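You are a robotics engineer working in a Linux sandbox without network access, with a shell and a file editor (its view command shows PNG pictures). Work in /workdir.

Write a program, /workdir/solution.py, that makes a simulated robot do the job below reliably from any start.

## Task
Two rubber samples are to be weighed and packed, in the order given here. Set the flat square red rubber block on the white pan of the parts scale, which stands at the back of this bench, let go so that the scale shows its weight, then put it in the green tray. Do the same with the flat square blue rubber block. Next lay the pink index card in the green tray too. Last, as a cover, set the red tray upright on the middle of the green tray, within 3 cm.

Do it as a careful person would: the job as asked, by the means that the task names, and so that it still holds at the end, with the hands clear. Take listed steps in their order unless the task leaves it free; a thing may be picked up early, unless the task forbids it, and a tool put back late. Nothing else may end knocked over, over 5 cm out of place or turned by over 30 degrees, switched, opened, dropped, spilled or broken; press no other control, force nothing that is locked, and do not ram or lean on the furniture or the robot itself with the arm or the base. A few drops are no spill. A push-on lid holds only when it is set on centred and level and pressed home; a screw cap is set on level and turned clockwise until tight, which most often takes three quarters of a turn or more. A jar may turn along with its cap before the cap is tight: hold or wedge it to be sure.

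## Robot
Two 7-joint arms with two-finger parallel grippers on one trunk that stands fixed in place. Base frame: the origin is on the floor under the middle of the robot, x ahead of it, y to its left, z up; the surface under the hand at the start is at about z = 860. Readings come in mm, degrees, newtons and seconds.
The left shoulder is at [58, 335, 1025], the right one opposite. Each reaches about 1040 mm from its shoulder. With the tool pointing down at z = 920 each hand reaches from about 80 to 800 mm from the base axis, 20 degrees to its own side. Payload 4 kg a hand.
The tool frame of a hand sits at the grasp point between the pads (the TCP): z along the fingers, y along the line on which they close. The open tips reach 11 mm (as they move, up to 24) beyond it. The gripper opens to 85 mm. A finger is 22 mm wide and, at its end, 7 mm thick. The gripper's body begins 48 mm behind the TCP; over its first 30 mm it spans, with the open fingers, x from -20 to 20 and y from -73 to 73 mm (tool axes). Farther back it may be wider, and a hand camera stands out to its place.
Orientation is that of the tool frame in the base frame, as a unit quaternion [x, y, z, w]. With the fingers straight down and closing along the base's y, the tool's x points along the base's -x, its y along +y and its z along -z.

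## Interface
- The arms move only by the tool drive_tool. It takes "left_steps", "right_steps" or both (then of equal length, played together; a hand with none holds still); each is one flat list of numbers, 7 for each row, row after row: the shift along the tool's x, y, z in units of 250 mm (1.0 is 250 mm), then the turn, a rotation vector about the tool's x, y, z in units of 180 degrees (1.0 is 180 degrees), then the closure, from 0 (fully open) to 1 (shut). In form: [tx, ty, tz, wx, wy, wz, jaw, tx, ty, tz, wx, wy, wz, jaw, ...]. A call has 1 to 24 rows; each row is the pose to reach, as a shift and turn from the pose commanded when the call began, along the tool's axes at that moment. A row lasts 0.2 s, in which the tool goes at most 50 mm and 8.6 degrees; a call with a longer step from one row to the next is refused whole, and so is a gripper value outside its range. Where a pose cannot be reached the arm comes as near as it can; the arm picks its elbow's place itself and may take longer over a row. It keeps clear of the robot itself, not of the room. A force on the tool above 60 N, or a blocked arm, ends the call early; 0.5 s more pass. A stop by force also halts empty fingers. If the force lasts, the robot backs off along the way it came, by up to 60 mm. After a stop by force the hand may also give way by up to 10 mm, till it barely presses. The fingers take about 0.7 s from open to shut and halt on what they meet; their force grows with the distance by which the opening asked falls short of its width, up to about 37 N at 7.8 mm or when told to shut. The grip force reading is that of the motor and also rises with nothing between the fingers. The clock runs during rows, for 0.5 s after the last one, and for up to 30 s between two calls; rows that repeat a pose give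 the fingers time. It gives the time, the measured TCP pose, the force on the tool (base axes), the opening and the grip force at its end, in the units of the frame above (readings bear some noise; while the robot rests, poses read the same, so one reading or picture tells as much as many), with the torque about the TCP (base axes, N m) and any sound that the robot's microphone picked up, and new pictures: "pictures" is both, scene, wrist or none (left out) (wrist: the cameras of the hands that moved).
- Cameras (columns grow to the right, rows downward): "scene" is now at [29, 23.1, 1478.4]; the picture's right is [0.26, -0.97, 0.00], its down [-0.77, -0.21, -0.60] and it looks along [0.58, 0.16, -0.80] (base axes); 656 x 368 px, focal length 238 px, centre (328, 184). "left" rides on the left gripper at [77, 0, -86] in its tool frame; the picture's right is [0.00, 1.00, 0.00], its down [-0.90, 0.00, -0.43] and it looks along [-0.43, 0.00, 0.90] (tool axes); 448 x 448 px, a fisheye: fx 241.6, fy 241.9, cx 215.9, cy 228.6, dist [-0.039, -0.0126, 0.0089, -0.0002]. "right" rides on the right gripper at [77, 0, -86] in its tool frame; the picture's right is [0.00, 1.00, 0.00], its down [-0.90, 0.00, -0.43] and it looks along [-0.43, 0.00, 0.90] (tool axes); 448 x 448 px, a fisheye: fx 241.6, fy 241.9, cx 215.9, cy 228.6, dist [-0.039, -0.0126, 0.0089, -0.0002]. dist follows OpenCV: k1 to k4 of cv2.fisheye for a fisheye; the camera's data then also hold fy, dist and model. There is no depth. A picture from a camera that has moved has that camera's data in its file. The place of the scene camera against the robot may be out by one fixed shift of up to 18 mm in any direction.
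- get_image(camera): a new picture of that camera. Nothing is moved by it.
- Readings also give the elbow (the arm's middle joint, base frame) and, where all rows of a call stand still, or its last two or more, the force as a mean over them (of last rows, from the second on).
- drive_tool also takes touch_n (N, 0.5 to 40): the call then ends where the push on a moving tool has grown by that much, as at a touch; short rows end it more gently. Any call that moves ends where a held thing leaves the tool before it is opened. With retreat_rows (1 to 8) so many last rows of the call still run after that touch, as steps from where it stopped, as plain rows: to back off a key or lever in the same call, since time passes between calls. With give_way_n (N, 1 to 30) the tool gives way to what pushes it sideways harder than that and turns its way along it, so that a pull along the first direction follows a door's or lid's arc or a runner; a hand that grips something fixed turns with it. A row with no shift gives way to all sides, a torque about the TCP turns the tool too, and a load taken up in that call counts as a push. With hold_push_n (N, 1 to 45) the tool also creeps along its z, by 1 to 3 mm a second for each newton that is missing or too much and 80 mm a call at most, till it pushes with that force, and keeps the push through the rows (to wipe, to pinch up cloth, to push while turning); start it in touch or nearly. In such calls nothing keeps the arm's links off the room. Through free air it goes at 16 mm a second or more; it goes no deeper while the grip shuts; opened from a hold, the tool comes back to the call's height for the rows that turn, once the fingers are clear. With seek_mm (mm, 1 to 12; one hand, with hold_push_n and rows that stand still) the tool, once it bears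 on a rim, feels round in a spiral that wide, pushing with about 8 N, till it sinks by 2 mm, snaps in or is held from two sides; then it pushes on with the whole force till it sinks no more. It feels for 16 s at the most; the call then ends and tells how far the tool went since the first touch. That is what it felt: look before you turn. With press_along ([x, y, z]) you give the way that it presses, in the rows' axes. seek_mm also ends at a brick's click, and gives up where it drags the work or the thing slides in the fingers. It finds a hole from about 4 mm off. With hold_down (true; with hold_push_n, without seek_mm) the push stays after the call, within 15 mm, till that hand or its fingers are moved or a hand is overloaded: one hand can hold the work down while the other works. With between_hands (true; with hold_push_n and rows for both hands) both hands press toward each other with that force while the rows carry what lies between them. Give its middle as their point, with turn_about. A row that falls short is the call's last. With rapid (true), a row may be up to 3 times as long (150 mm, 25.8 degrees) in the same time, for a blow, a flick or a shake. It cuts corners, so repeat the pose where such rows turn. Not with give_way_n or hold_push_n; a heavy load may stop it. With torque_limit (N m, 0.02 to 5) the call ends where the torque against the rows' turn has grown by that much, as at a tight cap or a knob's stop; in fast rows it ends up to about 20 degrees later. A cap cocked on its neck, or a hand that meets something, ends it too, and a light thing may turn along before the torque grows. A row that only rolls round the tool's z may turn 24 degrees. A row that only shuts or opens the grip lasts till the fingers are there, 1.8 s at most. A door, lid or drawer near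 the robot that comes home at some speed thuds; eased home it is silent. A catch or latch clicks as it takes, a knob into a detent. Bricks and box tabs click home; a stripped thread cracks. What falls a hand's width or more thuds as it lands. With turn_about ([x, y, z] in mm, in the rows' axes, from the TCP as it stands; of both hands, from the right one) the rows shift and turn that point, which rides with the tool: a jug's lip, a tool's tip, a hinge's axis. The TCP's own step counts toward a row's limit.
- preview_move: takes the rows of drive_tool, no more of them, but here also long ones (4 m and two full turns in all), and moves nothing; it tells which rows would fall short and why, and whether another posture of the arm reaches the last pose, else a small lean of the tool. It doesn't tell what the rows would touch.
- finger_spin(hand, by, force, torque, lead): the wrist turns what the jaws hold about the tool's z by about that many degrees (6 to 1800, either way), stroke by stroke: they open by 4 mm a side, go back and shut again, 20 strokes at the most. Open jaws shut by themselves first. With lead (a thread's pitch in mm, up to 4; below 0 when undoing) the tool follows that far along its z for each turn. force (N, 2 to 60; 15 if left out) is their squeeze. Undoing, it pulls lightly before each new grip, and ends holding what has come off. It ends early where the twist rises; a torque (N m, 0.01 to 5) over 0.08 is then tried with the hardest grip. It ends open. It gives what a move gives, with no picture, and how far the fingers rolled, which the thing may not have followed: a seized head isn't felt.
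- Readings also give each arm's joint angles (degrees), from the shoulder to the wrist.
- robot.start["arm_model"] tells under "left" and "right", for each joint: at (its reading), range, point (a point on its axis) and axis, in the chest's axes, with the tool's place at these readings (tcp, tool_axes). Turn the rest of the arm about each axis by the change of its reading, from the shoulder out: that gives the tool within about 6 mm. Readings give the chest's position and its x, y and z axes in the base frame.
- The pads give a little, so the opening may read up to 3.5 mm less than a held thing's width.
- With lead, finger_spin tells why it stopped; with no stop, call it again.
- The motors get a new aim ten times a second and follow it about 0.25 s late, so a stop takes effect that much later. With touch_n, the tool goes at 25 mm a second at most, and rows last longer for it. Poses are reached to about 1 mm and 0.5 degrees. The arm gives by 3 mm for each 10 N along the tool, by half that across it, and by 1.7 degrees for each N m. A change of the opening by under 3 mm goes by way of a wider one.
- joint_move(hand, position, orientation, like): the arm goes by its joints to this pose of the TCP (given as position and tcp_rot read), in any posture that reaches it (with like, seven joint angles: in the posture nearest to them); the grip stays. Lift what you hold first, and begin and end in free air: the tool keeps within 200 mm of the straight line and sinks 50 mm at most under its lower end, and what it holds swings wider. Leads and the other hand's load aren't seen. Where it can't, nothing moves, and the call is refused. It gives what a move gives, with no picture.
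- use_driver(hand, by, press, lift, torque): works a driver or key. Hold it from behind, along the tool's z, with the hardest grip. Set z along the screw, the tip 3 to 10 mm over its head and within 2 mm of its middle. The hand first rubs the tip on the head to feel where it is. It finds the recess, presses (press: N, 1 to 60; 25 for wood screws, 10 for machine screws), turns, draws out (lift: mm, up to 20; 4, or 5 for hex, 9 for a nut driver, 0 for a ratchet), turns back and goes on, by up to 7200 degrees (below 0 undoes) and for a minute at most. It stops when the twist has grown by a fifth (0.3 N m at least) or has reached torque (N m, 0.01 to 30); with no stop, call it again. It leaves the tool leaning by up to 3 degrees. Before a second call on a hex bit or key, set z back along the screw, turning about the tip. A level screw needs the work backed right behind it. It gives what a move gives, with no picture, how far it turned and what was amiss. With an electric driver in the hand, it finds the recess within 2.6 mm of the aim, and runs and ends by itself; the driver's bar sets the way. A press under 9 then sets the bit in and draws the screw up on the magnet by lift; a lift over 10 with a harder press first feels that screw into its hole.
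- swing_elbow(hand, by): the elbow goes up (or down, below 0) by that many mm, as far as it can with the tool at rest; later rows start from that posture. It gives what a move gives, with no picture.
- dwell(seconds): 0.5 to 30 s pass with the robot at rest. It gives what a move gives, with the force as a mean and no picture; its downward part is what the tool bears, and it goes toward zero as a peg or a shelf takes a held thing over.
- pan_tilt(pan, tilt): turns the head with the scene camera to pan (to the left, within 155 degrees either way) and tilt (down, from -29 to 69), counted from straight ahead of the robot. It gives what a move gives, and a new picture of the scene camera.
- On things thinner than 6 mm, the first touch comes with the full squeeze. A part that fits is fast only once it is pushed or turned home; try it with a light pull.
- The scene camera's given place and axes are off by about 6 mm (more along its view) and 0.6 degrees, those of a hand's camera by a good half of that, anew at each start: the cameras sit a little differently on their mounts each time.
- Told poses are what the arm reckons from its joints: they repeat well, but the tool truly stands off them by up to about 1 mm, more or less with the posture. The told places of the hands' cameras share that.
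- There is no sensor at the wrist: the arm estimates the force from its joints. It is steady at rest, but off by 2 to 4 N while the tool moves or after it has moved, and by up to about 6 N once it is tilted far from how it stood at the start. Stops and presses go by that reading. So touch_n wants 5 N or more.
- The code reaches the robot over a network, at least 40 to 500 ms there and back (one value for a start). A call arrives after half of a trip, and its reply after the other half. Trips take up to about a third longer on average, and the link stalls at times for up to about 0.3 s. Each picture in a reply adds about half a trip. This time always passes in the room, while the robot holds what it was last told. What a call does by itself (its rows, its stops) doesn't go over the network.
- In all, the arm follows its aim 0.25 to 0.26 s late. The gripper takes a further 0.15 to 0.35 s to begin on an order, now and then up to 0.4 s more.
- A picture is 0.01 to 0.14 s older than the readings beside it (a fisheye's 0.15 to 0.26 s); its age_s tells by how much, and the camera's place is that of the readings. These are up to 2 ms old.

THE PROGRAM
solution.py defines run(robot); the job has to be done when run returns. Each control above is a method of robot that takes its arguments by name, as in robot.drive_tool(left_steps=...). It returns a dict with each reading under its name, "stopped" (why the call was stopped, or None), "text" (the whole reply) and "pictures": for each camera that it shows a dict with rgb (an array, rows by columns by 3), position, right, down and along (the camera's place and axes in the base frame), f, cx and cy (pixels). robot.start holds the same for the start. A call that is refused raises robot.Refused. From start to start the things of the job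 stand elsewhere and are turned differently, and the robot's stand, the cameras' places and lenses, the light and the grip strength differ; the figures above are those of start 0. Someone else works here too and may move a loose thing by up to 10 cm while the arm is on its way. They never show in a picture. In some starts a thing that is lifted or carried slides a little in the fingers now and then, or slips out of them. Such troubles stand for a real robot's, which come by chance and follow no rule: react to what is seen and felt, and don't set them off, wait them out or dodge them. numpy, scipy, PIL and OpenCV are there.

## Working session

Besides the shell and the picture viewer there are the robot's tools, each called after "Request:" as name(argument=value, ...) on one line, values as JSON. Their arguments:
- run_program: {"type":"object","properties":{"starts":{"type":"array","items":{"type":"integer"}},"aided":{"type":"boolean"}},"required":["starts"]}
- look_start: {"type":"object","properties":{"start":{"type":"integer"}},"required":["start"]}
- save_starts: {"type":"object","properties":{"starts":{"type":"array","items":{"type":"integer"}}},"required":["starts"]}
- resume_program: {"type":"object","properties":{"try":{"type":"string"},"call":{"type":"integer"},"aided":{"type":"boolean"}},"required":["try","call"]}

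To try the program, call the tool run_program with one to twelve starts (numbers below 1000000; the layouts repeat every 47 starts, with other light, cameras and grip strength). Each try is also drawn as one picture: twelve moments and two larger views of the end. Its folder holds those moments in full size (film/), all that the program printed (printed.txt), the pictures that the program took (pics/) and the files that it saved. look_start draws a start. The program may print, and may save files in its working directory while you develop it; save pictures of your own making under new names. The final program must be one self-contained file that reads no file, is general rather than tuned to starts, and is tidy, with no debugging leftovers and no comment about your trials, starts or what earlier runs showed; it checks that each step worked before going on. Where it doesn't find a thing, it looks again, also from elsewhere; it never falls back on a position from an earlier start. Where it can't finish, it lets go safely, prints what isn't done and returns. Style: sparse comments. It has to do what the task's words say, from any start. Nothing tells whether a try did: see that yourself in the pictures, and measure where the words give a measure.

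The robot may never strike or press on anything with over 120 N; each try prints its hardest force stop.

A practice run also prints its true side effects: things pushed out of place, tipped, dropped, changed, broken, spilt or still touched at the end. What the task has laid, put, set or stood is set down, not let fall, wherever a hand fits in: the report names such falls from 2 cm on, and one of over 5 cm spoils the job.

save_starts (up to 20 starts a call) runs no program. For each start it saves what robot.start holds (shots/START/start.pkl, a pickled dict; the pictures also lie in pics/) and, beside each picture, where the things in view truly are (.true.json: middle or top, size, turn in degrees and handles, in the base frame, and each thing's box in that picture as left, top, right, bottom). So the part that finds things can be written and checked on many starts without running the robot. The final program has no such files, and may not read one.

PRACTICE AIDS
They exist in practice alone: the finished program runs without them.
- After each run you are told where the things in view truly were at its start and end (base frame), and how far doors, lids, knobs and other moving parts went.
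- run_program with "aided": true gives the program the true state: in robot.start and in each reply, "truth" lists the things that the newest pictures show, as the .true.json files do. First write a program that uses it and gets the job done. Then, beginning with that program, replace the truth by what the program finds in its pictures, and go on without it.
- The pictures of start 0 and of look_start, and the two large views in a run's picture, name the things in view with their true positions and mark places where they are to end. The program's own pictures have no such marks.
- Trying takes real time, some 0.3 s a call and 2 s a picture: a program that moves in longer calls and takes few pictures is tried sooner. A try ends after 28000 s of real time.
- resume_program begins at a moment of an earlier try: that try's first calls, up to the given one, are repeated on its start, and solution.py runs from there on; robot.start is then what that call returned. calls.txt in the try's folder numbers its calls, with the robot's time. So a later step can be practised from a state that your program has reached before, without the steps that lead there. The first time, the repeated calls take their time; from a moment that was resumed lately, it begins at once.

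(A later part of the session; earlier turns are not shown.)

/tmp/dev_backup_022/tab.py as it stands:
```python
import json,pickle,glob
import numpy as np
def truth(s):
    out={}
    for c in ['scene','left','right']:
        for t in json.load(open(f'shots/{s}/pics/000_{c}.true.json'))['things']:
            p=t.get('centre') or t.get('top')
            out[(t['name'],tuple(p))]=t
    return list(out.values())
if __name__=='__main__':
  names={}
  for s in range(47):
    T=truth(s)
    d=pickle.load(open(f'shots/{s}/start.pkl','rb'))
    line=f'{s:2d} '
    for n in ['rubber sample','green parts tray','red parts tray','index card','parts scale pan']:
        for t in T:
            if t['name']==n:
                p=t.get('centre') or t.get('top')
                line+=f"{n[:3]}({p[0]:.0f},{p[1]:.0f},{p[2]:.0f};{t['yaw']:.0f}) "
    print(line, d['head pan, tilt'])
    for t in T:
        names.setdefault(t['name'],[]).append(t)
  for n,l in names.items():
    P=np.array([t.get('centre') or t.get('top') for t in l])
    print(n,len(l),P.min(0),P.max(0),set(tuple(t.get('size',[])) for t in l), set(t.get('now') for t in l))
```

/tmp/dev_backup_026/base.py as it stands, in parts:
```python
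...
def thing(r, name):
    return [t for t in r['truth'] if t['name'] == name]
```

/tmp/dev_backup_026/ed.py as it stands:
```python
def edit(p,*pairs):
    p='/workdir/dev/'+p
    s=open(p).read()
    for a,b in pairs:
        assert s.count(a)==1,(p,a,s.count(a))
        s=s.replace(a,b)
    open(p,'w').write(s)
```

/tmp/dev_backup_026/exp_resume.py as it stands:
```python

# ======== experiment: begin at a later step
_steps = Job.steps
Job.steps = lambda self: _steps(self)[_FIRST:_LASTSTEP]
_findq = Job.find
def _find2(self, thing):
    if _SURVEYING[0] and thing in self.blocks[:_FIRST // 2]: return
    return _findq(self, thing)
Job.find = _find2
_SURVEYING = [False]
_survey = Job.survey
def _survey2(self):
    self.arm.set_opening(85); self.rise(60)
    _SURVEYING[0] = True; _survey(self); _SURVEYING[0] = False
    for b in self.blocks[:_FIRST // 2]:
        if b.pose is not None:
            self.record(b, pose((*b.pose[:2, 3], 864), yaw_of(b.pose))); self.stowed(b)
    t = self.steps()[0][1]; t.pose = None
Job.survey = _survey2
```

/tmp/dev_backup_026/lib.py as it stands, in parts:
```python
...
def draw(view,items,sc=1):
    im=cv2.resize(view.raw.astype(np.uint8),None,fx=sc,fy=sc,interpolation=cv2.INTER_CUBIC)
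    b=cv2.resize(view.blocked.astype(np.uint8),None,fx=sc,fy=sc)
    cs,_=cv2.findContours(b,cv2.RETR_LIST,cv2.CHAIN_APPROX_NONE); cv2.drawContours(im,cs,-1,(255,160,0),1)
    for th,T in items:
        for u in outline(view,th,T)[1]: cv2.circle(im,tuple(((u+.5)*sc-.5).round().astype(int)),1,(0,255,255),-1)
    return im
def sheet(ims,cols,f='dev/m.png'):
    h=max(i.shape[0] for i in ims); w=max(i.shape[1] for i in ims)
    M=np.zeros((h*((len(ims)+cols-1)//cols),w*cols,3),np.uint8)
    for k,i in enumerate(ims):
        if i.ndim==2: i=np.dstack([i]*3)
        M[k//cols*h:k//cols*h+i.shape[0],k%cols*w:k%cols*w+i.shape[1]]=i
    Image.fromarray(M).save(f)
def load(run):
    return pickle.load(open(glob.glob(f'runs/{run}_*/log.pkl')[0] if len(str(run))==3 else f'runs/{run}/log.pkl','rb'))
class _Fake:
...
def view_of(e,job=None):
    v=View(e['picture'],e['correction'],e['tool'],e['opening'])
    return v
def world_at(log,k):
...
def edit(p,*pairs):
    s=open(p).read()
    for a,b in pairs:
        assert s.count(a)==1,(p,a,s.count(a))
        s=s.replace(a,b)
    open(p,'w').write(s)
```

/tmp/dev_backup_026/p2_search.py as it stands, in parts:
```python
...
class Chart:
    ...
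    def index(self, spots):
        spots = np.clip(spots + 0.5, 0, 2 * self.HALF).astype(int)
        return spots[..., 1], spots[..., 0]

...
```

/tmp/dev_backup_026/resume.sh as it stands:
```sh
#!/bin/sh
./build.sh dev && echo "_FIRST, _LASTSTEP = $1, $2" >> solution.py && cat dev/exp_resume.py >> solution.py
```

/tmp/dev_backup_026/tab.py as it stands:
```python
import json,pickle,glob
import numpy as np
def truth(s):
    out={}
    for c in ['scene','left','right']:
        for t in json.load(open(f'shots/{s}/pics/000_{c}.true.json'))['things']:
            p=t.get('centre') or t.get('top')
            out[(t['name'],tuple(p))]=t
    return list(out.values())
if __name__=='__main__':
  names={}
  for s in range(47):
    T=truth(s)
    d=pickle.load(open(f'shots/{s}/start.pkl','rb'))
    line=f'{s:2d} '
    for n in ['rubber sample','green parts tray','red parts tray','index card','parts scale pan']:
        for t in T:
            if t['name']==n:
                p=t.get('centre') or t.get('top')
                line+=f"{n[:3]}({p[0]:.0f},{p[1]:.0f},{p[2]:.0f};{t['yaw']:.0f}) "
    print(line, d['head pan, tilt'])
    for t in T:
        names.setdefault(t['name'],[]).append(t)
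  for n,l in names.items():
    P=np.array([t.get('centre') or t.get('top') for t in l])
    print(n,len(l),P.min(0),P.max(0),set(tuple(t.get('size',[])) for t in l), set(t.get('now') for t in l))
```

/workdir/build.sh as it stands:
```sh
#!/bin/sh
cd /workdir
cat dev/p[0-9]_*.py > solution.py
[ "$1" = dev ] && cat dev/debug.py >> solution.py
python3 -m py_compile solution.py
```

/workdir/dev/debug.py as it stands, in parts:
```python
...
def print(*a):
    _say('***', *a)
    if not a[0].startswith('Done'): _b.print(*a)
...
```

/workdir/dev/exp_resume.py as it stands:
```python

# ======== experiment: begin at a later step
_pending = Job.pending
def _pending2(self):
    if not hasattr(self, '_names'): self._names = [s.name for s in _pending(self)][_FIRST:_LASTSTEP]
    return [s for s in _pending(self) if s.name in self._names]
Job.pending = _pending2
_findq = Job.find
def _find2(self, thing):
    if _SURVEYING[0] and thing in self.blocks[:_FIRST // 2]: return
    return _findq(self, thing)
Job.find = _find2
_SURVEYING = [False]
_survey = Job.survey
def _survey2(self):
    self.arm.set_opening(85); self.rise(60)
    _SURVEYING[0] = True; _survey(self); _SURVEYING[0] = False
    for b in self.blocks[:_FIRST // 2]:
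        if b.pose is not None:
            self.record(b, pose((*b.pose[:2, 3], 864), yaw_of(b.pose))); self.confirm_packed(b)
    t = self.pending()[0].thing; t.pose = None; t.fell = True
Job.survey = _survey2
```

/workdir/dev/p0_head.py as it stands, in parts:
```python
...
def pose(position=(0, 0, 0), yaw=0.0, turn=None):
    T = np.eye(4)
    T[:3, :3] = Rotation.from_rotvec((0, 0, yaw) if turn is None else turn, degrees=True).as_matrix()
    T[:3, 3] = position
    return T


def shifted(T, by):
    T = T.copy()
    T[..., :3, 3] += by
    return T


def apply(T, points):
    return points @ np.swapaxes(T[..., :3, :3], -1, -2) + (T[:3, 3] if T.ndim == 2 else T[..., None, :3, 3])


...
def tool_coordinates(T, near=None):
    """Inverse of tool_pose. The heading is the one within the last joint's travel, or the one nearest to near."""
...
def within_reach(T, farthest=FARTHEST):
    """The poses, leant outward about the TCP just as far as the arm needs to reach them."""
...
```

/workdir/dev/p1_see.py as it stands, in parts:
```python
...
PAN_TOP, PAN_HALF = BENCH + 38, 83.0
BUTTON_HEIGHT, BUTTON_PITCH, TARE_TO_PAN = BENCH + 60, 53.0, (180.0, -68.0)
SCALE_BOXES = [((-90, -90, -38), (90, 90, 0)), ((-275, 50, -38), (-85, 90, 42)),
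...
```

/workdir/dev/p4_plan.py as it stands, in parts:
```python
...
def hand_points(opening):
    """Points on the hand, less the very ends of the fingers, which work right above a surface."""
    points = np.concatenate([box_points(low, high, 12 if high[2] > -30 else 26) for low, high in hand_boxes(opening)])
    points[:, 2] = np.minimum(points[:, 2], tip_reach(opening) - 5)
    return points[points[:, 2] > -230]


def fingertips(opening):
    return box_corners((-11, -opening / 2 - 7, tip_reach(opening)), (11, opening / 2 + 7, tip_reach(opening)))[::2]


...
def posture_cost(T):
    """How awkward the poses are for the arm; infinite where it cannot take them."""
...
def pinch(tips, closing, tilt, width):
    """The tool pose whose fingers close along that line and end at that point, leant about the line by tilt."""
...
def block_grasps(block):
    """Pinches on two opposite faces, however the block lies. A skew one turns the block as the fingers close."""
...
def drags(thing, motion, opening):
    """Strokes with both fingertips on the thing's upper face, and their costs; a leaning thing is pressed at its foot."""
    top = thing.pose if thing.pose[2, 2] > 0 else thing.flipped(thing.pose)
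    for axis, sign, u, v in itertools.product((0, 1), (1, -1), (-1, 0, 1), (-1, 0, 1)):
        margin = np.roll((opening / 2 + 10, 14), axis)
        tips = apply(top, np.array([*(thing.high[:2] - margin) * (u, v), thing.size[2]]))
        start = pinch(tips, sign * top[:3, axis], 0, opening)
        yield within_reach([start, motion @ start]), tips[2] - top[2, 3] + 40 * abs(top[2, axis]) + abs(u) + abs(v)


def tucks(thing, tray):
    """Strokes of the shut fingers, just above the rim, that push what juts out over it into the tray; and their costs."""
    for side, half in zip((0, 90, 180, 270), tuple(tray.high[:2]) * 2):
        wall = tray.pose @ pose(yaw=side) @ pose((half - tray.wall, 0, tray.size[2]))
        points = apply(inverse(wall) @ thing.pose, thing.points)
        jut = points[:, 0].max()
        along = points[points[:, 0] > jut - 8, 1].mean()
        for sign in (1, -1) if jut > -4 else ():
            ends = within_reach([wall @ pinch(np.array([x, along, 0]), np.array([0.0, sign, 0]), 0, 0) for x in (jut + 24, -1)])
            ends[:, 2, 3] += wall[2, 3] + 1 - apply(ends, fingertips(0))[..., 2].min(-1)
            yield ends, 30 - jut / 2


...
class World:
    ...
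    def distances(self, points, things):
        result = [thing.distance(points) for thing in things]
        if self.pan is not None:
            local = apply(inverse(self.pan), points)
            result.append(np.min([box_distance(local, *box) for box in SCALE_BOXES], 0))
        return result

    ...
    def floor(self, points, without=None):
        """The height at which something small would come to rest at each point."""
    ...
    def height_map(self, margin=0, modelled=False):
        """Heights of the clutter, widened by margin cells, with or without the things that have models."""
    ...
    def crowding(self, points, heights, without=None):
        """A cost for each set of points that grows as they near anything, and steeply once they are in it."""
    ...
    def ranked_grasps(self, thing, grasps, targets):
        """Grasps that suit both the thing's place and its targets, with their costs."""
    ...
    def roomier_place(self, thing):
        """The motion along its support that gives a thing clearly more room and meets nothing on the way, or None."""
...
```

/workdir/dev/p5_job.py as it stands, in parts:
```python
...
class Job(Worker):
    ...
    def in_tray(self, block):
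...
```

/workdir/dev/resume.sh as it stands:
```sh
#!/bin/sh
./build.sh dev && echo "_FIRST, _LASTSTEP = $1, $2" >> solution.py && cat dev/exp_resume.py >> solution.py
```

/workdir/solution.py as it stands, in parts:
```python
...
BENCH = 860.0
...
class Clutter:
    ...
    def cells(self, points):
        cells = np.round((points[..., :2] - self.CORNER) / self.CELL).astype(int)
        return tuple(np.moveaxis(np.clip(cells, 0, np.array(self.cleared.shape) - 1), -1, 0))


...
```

```bash
cd /workdir; cat > dev/t23.py <<'EOF'
exec(open('dev/lib.py').read())
log=load('032_start978'); print([ (k,e['n']) for k,e in enumerate(log[:14])])
j=Job(_Fake()); ims=[]
T=pose((869,82,860),80)
for e in log[5:10]+log[10:11]:
    v=view_of(e); ims.append(draw(v,[(j.red_block,T)])); print(e['n'],tool_coordinates(e['tool']))
sheet(ims,3)
EOF
python3 dev/t23.py; grep -h "survey" runs/02[12]_*/dev.txt runs/03[12]_*/dev.txt | sed 's/.*pan (\([^)]*\)).*/\1/' | awk -F'[, ]' '{x=$1; y=$2; tx=(x<510?485:535); ty=(y>-230?-205:(y>-280?-255:-305)); print x-tx, y-ty, $4}' | tr '\n' ';'
```

```text
[(0, 7), (1, 10), (2, 12), (3, 14), (4, 16), (5, 20), (6, 23), (7, 25), (8, 27), (9, 29), (10, 32), (11, 34), (12, 36), (13, 39)]
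20 [929.3   64.7  967.9  174.96  42.22  -3.74]
23 [ 918.2    70.   1060.1   163.09   42.73  -13.12]
25 [869.3   82.6  990.2  112.75  29.25  -9.01]
27 [ 868.4    82.   1029.5   162.23   31.55  -10.34]
29 [869.5   83.   990.   212.62  29.2   -8.97]
32 [817.1    4.8  989.8  106.47  24.72 -10.96]
1.2 -3.5 y-0.3;2.7 -3.2 y-0.4;-0.3 -5.7 y-0.5;0.6 -0.6 y-0.0;-0.1 -5.2 y-0.5;0 -2.8 y-0.5;1.2 -4.5 y-0.5;0.3 -2.3 y0.0;0.7 -2.9 y-0.2;0.9 -3.9 y-0.4;0.6 -3.2 y-0.4;1 -2.7 y-0.4;-0.7 -5.3 y-0.7;3.3 -2.4 y-0.1;1.3 -4.4 y-0.3;1.8 -4.7 y-0.5;0.1 -2.9 y-0.4;1.1 -3.5 y-0.6;1.2 -4.5 y-0.3;1.1 -1.1 y0.1;1.2 -4.4 y-0.3;2.1 -3.3 y-0.2;0.4 -3.6 y-0.5;0.2 -4.2 y-0.4;-0.3 -4.5 y-0.5;0.4 -4.1 y-0.4;0.4 -3.3 y-0.4;-0.7 -4.1 y-0.7;1.1 -3.6 y-0.5;
```

View /workdir/dev/m.png

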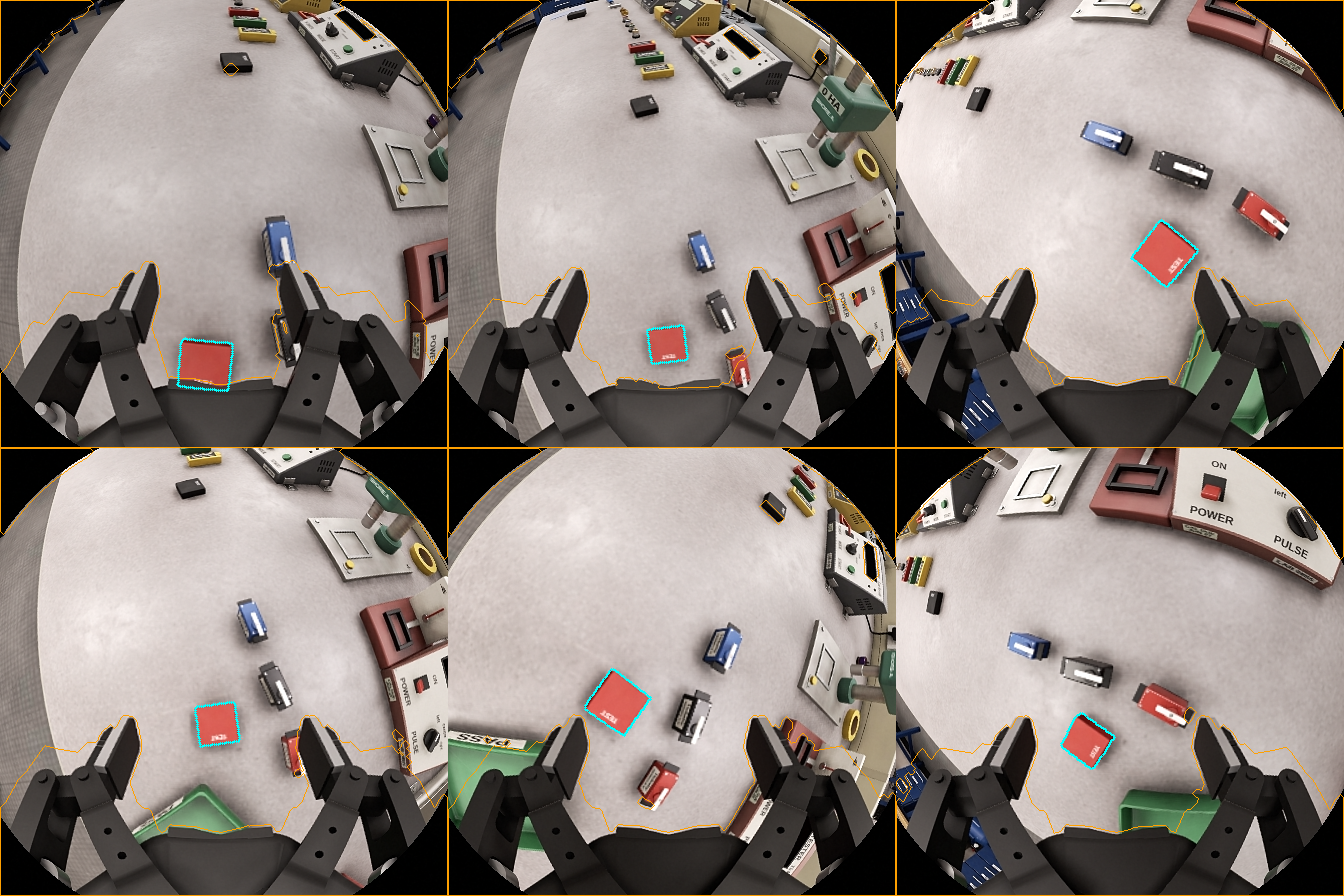

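```bash
cd /workdir; cat > /tmp/e4.py <<'EOF'
exec(open('dev/ed.py').read())
def between(f,a,b,new):
    s=open('dev/'+f).read(); i=s.index(a); k=s.index(b,i); open('dev/'+f,'w').write(s[:i]+new+s[k:])
edit('p1_see.py',("(180.0, -68.0)","(179.5, -64.5)"))
between('p4_plan.py','    for axis, sign, u, v in itertools.product((0, 1), (1, -1), (-1, 0, 1), (-1, 0, 1)):','def tucks','''    for yaw, tilt, u, v in itertools.product(range(0, 360, 30), (-32, -16, 0, 16, 32), (-1, 0, 1), (-1, 0, 1)):
        turned = pose(yaw=yaw)
        margin = np.abs(apply(turned, fingertips(opening))[:, :2]).max(0) + 3
        tips = apply(top, np.array([*(thing.high[:2] - margin) * (u, v), thing.size[2]]))
        closing = (top @ turned)[:3, 1]
        start = pinch(tips, closing, tilt, opening)
        cost = tips[2] - top[2, 3] + 40 * abs(closing[2]) + abs(u) + abs(v) + abs(tilt) / 6
        yield within_reach([start, motion @ start]), cost


''')
EOF
python3 /tmp/e4.py; cat > dev/t24.py <<'EOF'
exec(open('dev/lib.py').read())
log=load('032_start978'); k=len(log)-1; j=world_at(log,k); b=j.red_block
j.world.pan=shifted(j.world.pan,(0,3.5,0))
for off in (-42,-50),(-55,-55),(-58,0),(-58,55),(0,-60),(58,-58),(-30,-60):
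  for yaw in 103,45:
    b.pose=j.world.pan@pose((*off,0),yaw); b.last_spot=b.pose[:2,3]
    t=time.time()
    r=j.world.ranked_grasps(b,list(block_grasps(b)),j.in_tray(b))
    m=j.world.roomier_place(b)
    H=j.world.height_map()
    R=sorted([(cost+(posture_cost(e)+j.world.crowding(apply(e,hand_points(10)),H,b)).sum(),tuple(tool_coordinates(e[0]).round())) for e,cost in drags(b,m,10)]) if m is not None else [None]
    print(off,yaw,'grasp',r and round(min(c for c,_ in r)),'motion',m is not None and ((m@b.pose)[:2,3]-b.pose[:2,3]).round(),R[0] and (round(R[0][0]),np.array(R[0][1])),'%.1f s'%(time.time()-t))
EOF
python3 dev/t24.py
```

```text
(-42, -50) 103 grasp 599 motion [22. 30.] (23, array([ 497., -304.,  941.,  190.,   -2.,  -20.])) 1.2 s
(-42, -50) 45 grasp 92 motion [28. 35.] (23, array([ 497., -303.,  941.,  192.,   -2.,  -20.])) 1.2 s
(-55, -55) 103 grasp 1101 motion [35. 35.] (26, array([ 488., -308.,  941.,  185.,  -12.,  -27.])) 1.2 s
(-55, -55) 45 grasp 971 motion [41. 41.] (26, array([ 488., -307.,  941.,  188.,  -12.,  -27.])) 1.2 s
(-58, 0) 103 grasp 600 motion [43.  0.] (23, array([ 482., -253.,  941.,  191.,   -7.,  -13.])) 1.3 s
(-58, 0) 45 grasp 884 motion [49.  0.] (23, array([ 482., -253.,  941.,  193.,   -8.,  -13.])) 1.2 s
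(-58, 55) 103 grasp 7 motion [ 41. -34.] (20, array([ 486., -198.,  939.,  193.,    0.,    0.])) 1.4 s
(-58, 55) 45 grasp 43 motion [ 47. -41.] (20, array([ 480., -197.,  939.,  195.,    0.,    0.])) 1.4 s
(0, -60) 103 grasp 5 motion [ 0. 43.] (19, array([ 535., -315.,  939.,  133.,   12.,  -16.])) 1.3 s
(0, -60) 45 grasp 59 motion [ 0. 49.] (19, array([ 535., -315.,  939.,  135.,   12.,  -16.])) 1.2 s
(58, -58) 103 grasp 5 motion [-41.  41.] (20, array([ 593., -313.,  939.,  133.,   17.,  -20.])) 1.4 s
(58, -58) 45 grasp 5 motion [-47.  47.] (20, array([ 593., -313.,  939.,  135.,   17.,  -20.])) 1.2 s
(-30, -60) 103 grasp 282 motion [ 7. 43.] (22, array([ 513., -313.,  939.,  193.,   10.,  -14.])) 1.3 s
(-30, -60) 45 grasp 56 motion [14. 49.] (22, array([ 509., -316.,  941.,  162.,    3.,  -20.])) 1.2 s
```

```bash
cd /workdir; dev/resume.sh 1 2; python3 -c "import solution"; sed -n 86,100p runs/032_start978/calls.txt; sed -n 59,64p runs/032_start969/calls.txt
```

```text
86 218.0 s drive_tool
87 220.4 s drive_tool
88 221.7 s drive_tool
89 223.6 s drive_tool
90 226.0 s drive_tool
91 228.8 s drive_tool
92 229.8 s drive_tool
93 233.7 s drive_tool
94 234.6 s drive_tool
95 238.6 s drive_tool
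96 239.6 s drive_tool
97 243.6 s drive_tool
98 244.6 s drive_tool
99 251.1 s dwell
100 254.5 s drive_tool
59 119.5 s drive_tool
60 121.5 s drive_tool
61 122.7 s drive_tool
62 124.6 s drive_tool
63 126.8 s drive_tool
64 128.8 s drive_tool
```

Request:
resume_program(try="032_start978", call=89, aided=true)

```text
start 978: the program ran to its end; ended at 384 s after 71 calls; force stops 0; side effects: none; picture: runs/033_start978/film.png
truly, at the start (base frame, mm): rubber sample middle [870.0, 82.0, 868.0], turned 80.0 degrees; parts scale pan top [535.0, -255.0, 898.0], turned 180.0 degrees; green parts tray middle [725.0, 164.0, 877.0], turned 113.0 degrees; rubber sample middle [241.0, 205.0, 868.0], turned 160.0 degrees; index card middle [430.0, 202.0, 861.0], turned 122.0 degrees; red parts tray middle [474.0, 10.0, 877.0], turned -64.0 degrees; parts scale power switch middle [408.0, -188.0, 927.0], turned to 44.0 degrees (shut 0.0, open 44.0); parts scale tare button middle [355.0, -189.0, 917.0], slid to -0.0 (shut 0.0, open 3.0); parts scale hold button middle [302.0, -189.0, 917.0], slid to -0.0 (shut 0.0, open 3.0); nose cone middle [290.0, 17.0, 897.0], turned 177.0 degrees; rubber stamp middle [290.0, 100.0, 899.0], turned 180.0 degrees; parts scale load cell middle [535.0, -255.0, 895.0], slid to 0.0 (shut -1.0, open 4.0); parts scale cord middle [345.0, -414.0, 874.0]; parts scale plug middle [335.0, -496.0, 960.0], turned 180.0 degrees
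truly, at the end (base frame, mm): rubber sample middle [737.0, 132.0, 872.0], turned 112.0 degrees; parts scale pan top [535.0, -255.0, 898.0], turned 180.0 degrees; green parts tray middle [726.0, 162.0, 877.0], turned 113.0 degrees; rubber sample middle [241.0, 205.0, 868.0], turned 160.0 degrees; index card middle [430.0, 202.0, 861.0], turned 122.0 degrees; red parts tray middle [474.0, 10.0, 877.0], turned -64.0 degrees; servo middle [810.0, 7.0, 878.0], turned 175.0 degrees; parts scale plug middle [335.0, -496.0, 960.0], turned 180.0 degrees; servo middle [890.0, 7.0, 878.0], turned -173.0 degrees; servo middle [970.0, 7.0, 878.0], turned -178.0 degrees; servo tester pulse dial middle [743.0, -186.0, 921.0], turned to 0.0 degrees (shut 0.0, open 100.0); servo tester power switch middle [823.0, -180.0, 920.0], turned to -0.0 degrees (shut 0.0, open 44.0); parts scale cord middle [345.0, -414.0, 874.0]; servo tester middle [820.0, -230.0, 920.0], turned 180.0 degrees
truly, parts that move: parts scale power switch turns from 0 (shut) to 44 (open) degrees: 44 at the start, 44 to 44 on the way, 44 at the end; parts scale tare button slides from 0 (shut) to 3 (open) mm: -0 at the start, -0 to -0 on the way, -0 at the end; parts scale hold button slides from 0 (shut) to 3 (open) mm: -0 at the start, -0 to -0 on the way, -0 at the end; parts scale load cell slides from -1 (shut) to 4 (open) mm: 0 at the start, 0 to 0.6 on the way, -0 at the end; servo tester pulse dial turns from 0 (shut) to 100 (open) degrees: 0 at the start, 0 to 0 on the way, 0 at the end; servo tester power switch turns from 0 (shut) to 44 (open) degrees: -0 at the start, -0 to -0 on the way, -0 at the end; battery charger start button slides from 0 (shut) to 3 (open) mm: -0 at the start, -0 to -0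 on the way, -0 at the end; hardness tester zero button slides from 0 (shut) to 3 (open) mm: -0 at the start, -0 to -0 on the way, -0 at the end
```

```bash
cd /workdir; sed -n 7,60p runs/033_start978/dev.txt | cut -c1-165
```

```text
 285.1 #28 examine red block [ 541. -227.] score 0.71 (492.1,-308.6,898.6 y-77.0 t3.0)
 285.1 #28 FOUND red block (493.0,-308.5,898.0 y-77.2 t0.0) up 1.00 err [-0.   0.5  0. ] yaw -0.2 truetilt 0
 285.1 #28    ranked 5 [np.float64(619.6), np.float64(620.5), np.float64(631.8)]
 285.1 #28    ranked 5 [np.float64(562.5), np.float64(574.9), np.float64(601.6)]
 285.1 #28 no grasp
 285.1 #28 roomier (493.0,-308.5,898.0 y-77.2 t0.0) (514.6,-272.5,898.0 y-77.2 t0.0)
 296.6 #32 track red block True (493.0,-307.7,898.0 y-77.2 t0.0) err [0.  1.3 0. ] yaw -0.2 truetilt 0
 300.8 #34    stop stopped in row 9 (left hand): the force on the tool changed by as much as was asked; the commanded pose now li [497.1, -307.6, 940.5] [0.1, 1.6, 1
 303.3 #34 lower ends -0.6 [0.1, 1.6, 1.0] [49.5, 65.5, -2.1, 18.8, -12.5, 81.7, -59.7]
 308.1 #36 *** nudge red block True cpu 2.1
 330.2 #45 examine red block [ 509. -274.] score 0.77 (512.1,-278.3,897.5 y-74.7 t4.7)
 330.2 #45 FOUND red block (513.0,-278.1,898.0 y-75.1 t0.0) up 1.00 err [-0.   0.9  0. ] yaw -0.1 truetilt 0
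 330.2 #45    ranked 5 [np.float64(99.8), np.float64(106.9), np.float64(111.2)]
 330.2 #45    ranked 5 [np.float64(81.1), np.float64(87.9), np.float64(89.9)]
 330.2 #46 grasp red block (514.6,-268.4,923.9 y-99.1 t47.0) open 70   cost 36.0 cpu 0.6
 330.2 #46 roomier (513.0,-278.1,898.0 y-75.1 t0.0) False
 330.2 #46 *** nudge red block False cpu 0.2
 343.2 #50 track red block True (513.4,-277.5,898.0 y-75.1 t0.0) err [0.4 1.5 0. ] yaw -0.1 truetilt 0
 346.6 #52 track red block True (513.4,-277.6,898.0 y-75.1 t0.0) err [0.4 1.4 0. ] yaw -0.1 truetilt 0
 351.7 #55 lower ends 0.0 [0.1, 1.9, -0.4] [20.6, 59.8, -40.5, 62.0, -9.8, 41.4, 69.4]
 356.4 #58 hold red block (514.6,-281.6,923.3 y-80.4 t1.6) err [-0.3  0.6 -3.7] yaw -0.4 truetilt 1 open 51.7
 356.4 #59 placement (723.7,131.1,894.6 y2.6 t45.7) thing (736.7,134.0,864.0 y22.7 t0.0) cpu 0.1
 356.4 #59 route [ 515. -268.  954.   81.] [619. -68. 940.] [724. 131. 940. 183.] top 999 cpu 0.2
 367.7 #62 hold red block (735.7,135.0,909.1 y22.8 t0.3) err [-1.3  1.  -1.9] yaw -0.2 truetilt 2 open 51.7
 367.7 #62 track green tray True (722.8,164.3,860.0 y112.5 t0.0) err [-2.2  0.3  0.5] yaw -0.5 truetilt 0
 367.7 #63 placement (723.7,130.3,893.5 y2.7 t45.5) thing (735.4,133.8,864.0 y22.5 t0.0) cpu 0.1
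 372.5 #66    stop stopped in row 9 (left hand): the force on the tool changed by as much as was asked; the commanded pose now li [723.5, 129.8, 891.7] [-0.1, 0.6, 1
 375.0 #66 lower ends -1.8 [-0.1, 0.6, 1.1] [47.9, 45.5, 35.5, 96.6, -4.8, 3.6, -29.1]
 381.5 #70 track green tray True (723.6,162.6,860.0 y112.7 t0.0) err [-2.4  0.6  0.5] yaw -0.3 truetilt 0
 381.5 #70 track red block True (735.2,132.4,864.0 y22.2 t0.0) err [-1.8  0.4  0. ] yaw 0.2 truetilt 0
 381.5 #70 *** Done confirm_packed red block
 383.9 #71 *** Done.
```

```bash
cd /workdir; python3 - <<'EOF'
exec(open('dev/ed.py').read())
edit('p4_plan.py',('''        free = (np.abs(self.floor(cells, thing) - level) < 2) & (self.distances(cells, [])[0] > 0) \\
            & (self.height_map()[self.clutter.cells(cells)] < BENCH + 15) & (cells[..., 0] > 200)
''','''        near_tall = ndimage.maximum_filter(self.height_map(modelled=True), 7) > level + 60
        blocked = (near_tall | (self.height_map() > BENCH + 15))[self.clutter.cells(cells)] | (cells[..., 0] < 200)
        free = (np.abs(self.floor(cells, thing) - level) < 2) & (self.distances(cells, [])[0] > 0) & ~blocked
'''))
EOF
python3 dev/t24.py;  ./build.sh dev && cat dev/exp_chaos.py >> solution.py; python3 -c "import solution"
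```

```text
(-42, -50) 103 grasp 599 motion [54. 27.] (23, array([ 497., -304.,  941.,  190.,   -2.,  -20.])) 2.4 s
(-42, -50) 45 grasp 92 motion [60. 33.] (23, array([ 497., -303.,  941.,  192.,   -2.,  -20.])) 2.8 s
(-55, -55) 103 grasp 1101 motion [72. 33.] (26, array([ 488., -308.,  941.,  185.,  -12.,  -27.])) 1.8 s
(-55, -55) 45 grasp 971 motion [78. 39.] (26, array([ 488., -307.,  941.,  188.,  -12.,  -27.])) 1.6 s
(-58, 0) 103 grasp 600 motion [73.  0.] (23, array([ 482., -253.,  941.,  191.,   -7.,  -13.])) 3.2 s
(-58, 0) 45 grasp 884 motion [79.  0.] (23, array([ 482., -253.,  941.,  193.,   -8.,  -13.])) 2.1 s
(-58, 55) 103 grasp 7 motion [ 72. -33.] (20, array([ 486., -198.,  939.,  193.,    0.,    0.])) 2.1 s
(-58, 55) 45 grasp 43 motion [ 78. -39.] (20, array([ 480., -197.,  939.,  195.,    0.,    0.])) 2.1 s
(0, -60) 103 grasp 5 motion [ 7. 43.] (19, array([ 535., -315.,  939.,  133.,   12.,  -16.])) 1.9 s
(0, -60) 45 grasp 59 motion [14. 49.] (19, array([ 535., -315.,  939.,  135.,   12.,  -16.])) 1.9 s
(58, -58) 103 grasp 5 motion [-41.  41.] (20, array([ 593., -313.,  939.,  133.,   17.,  -20.])) 2.9 s
(58, -58) 45 grasp 5 motion [-47.  47.] (20, array([ 593., -313.,  939.,  135.,   17.,  -20.])) 2.9 s
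(-30, -60) 103 grasp 282 motion [41. 41.] (22, array([ 513., -313.,  939.,  193.,   10.,  -14.])) 2.4 s
(-30, -60) 45 grasp 56 motion [47. 47.] (22, array([ 509., -316.,  941.,  162.,    3.,  -20.])) 2.7 s
```

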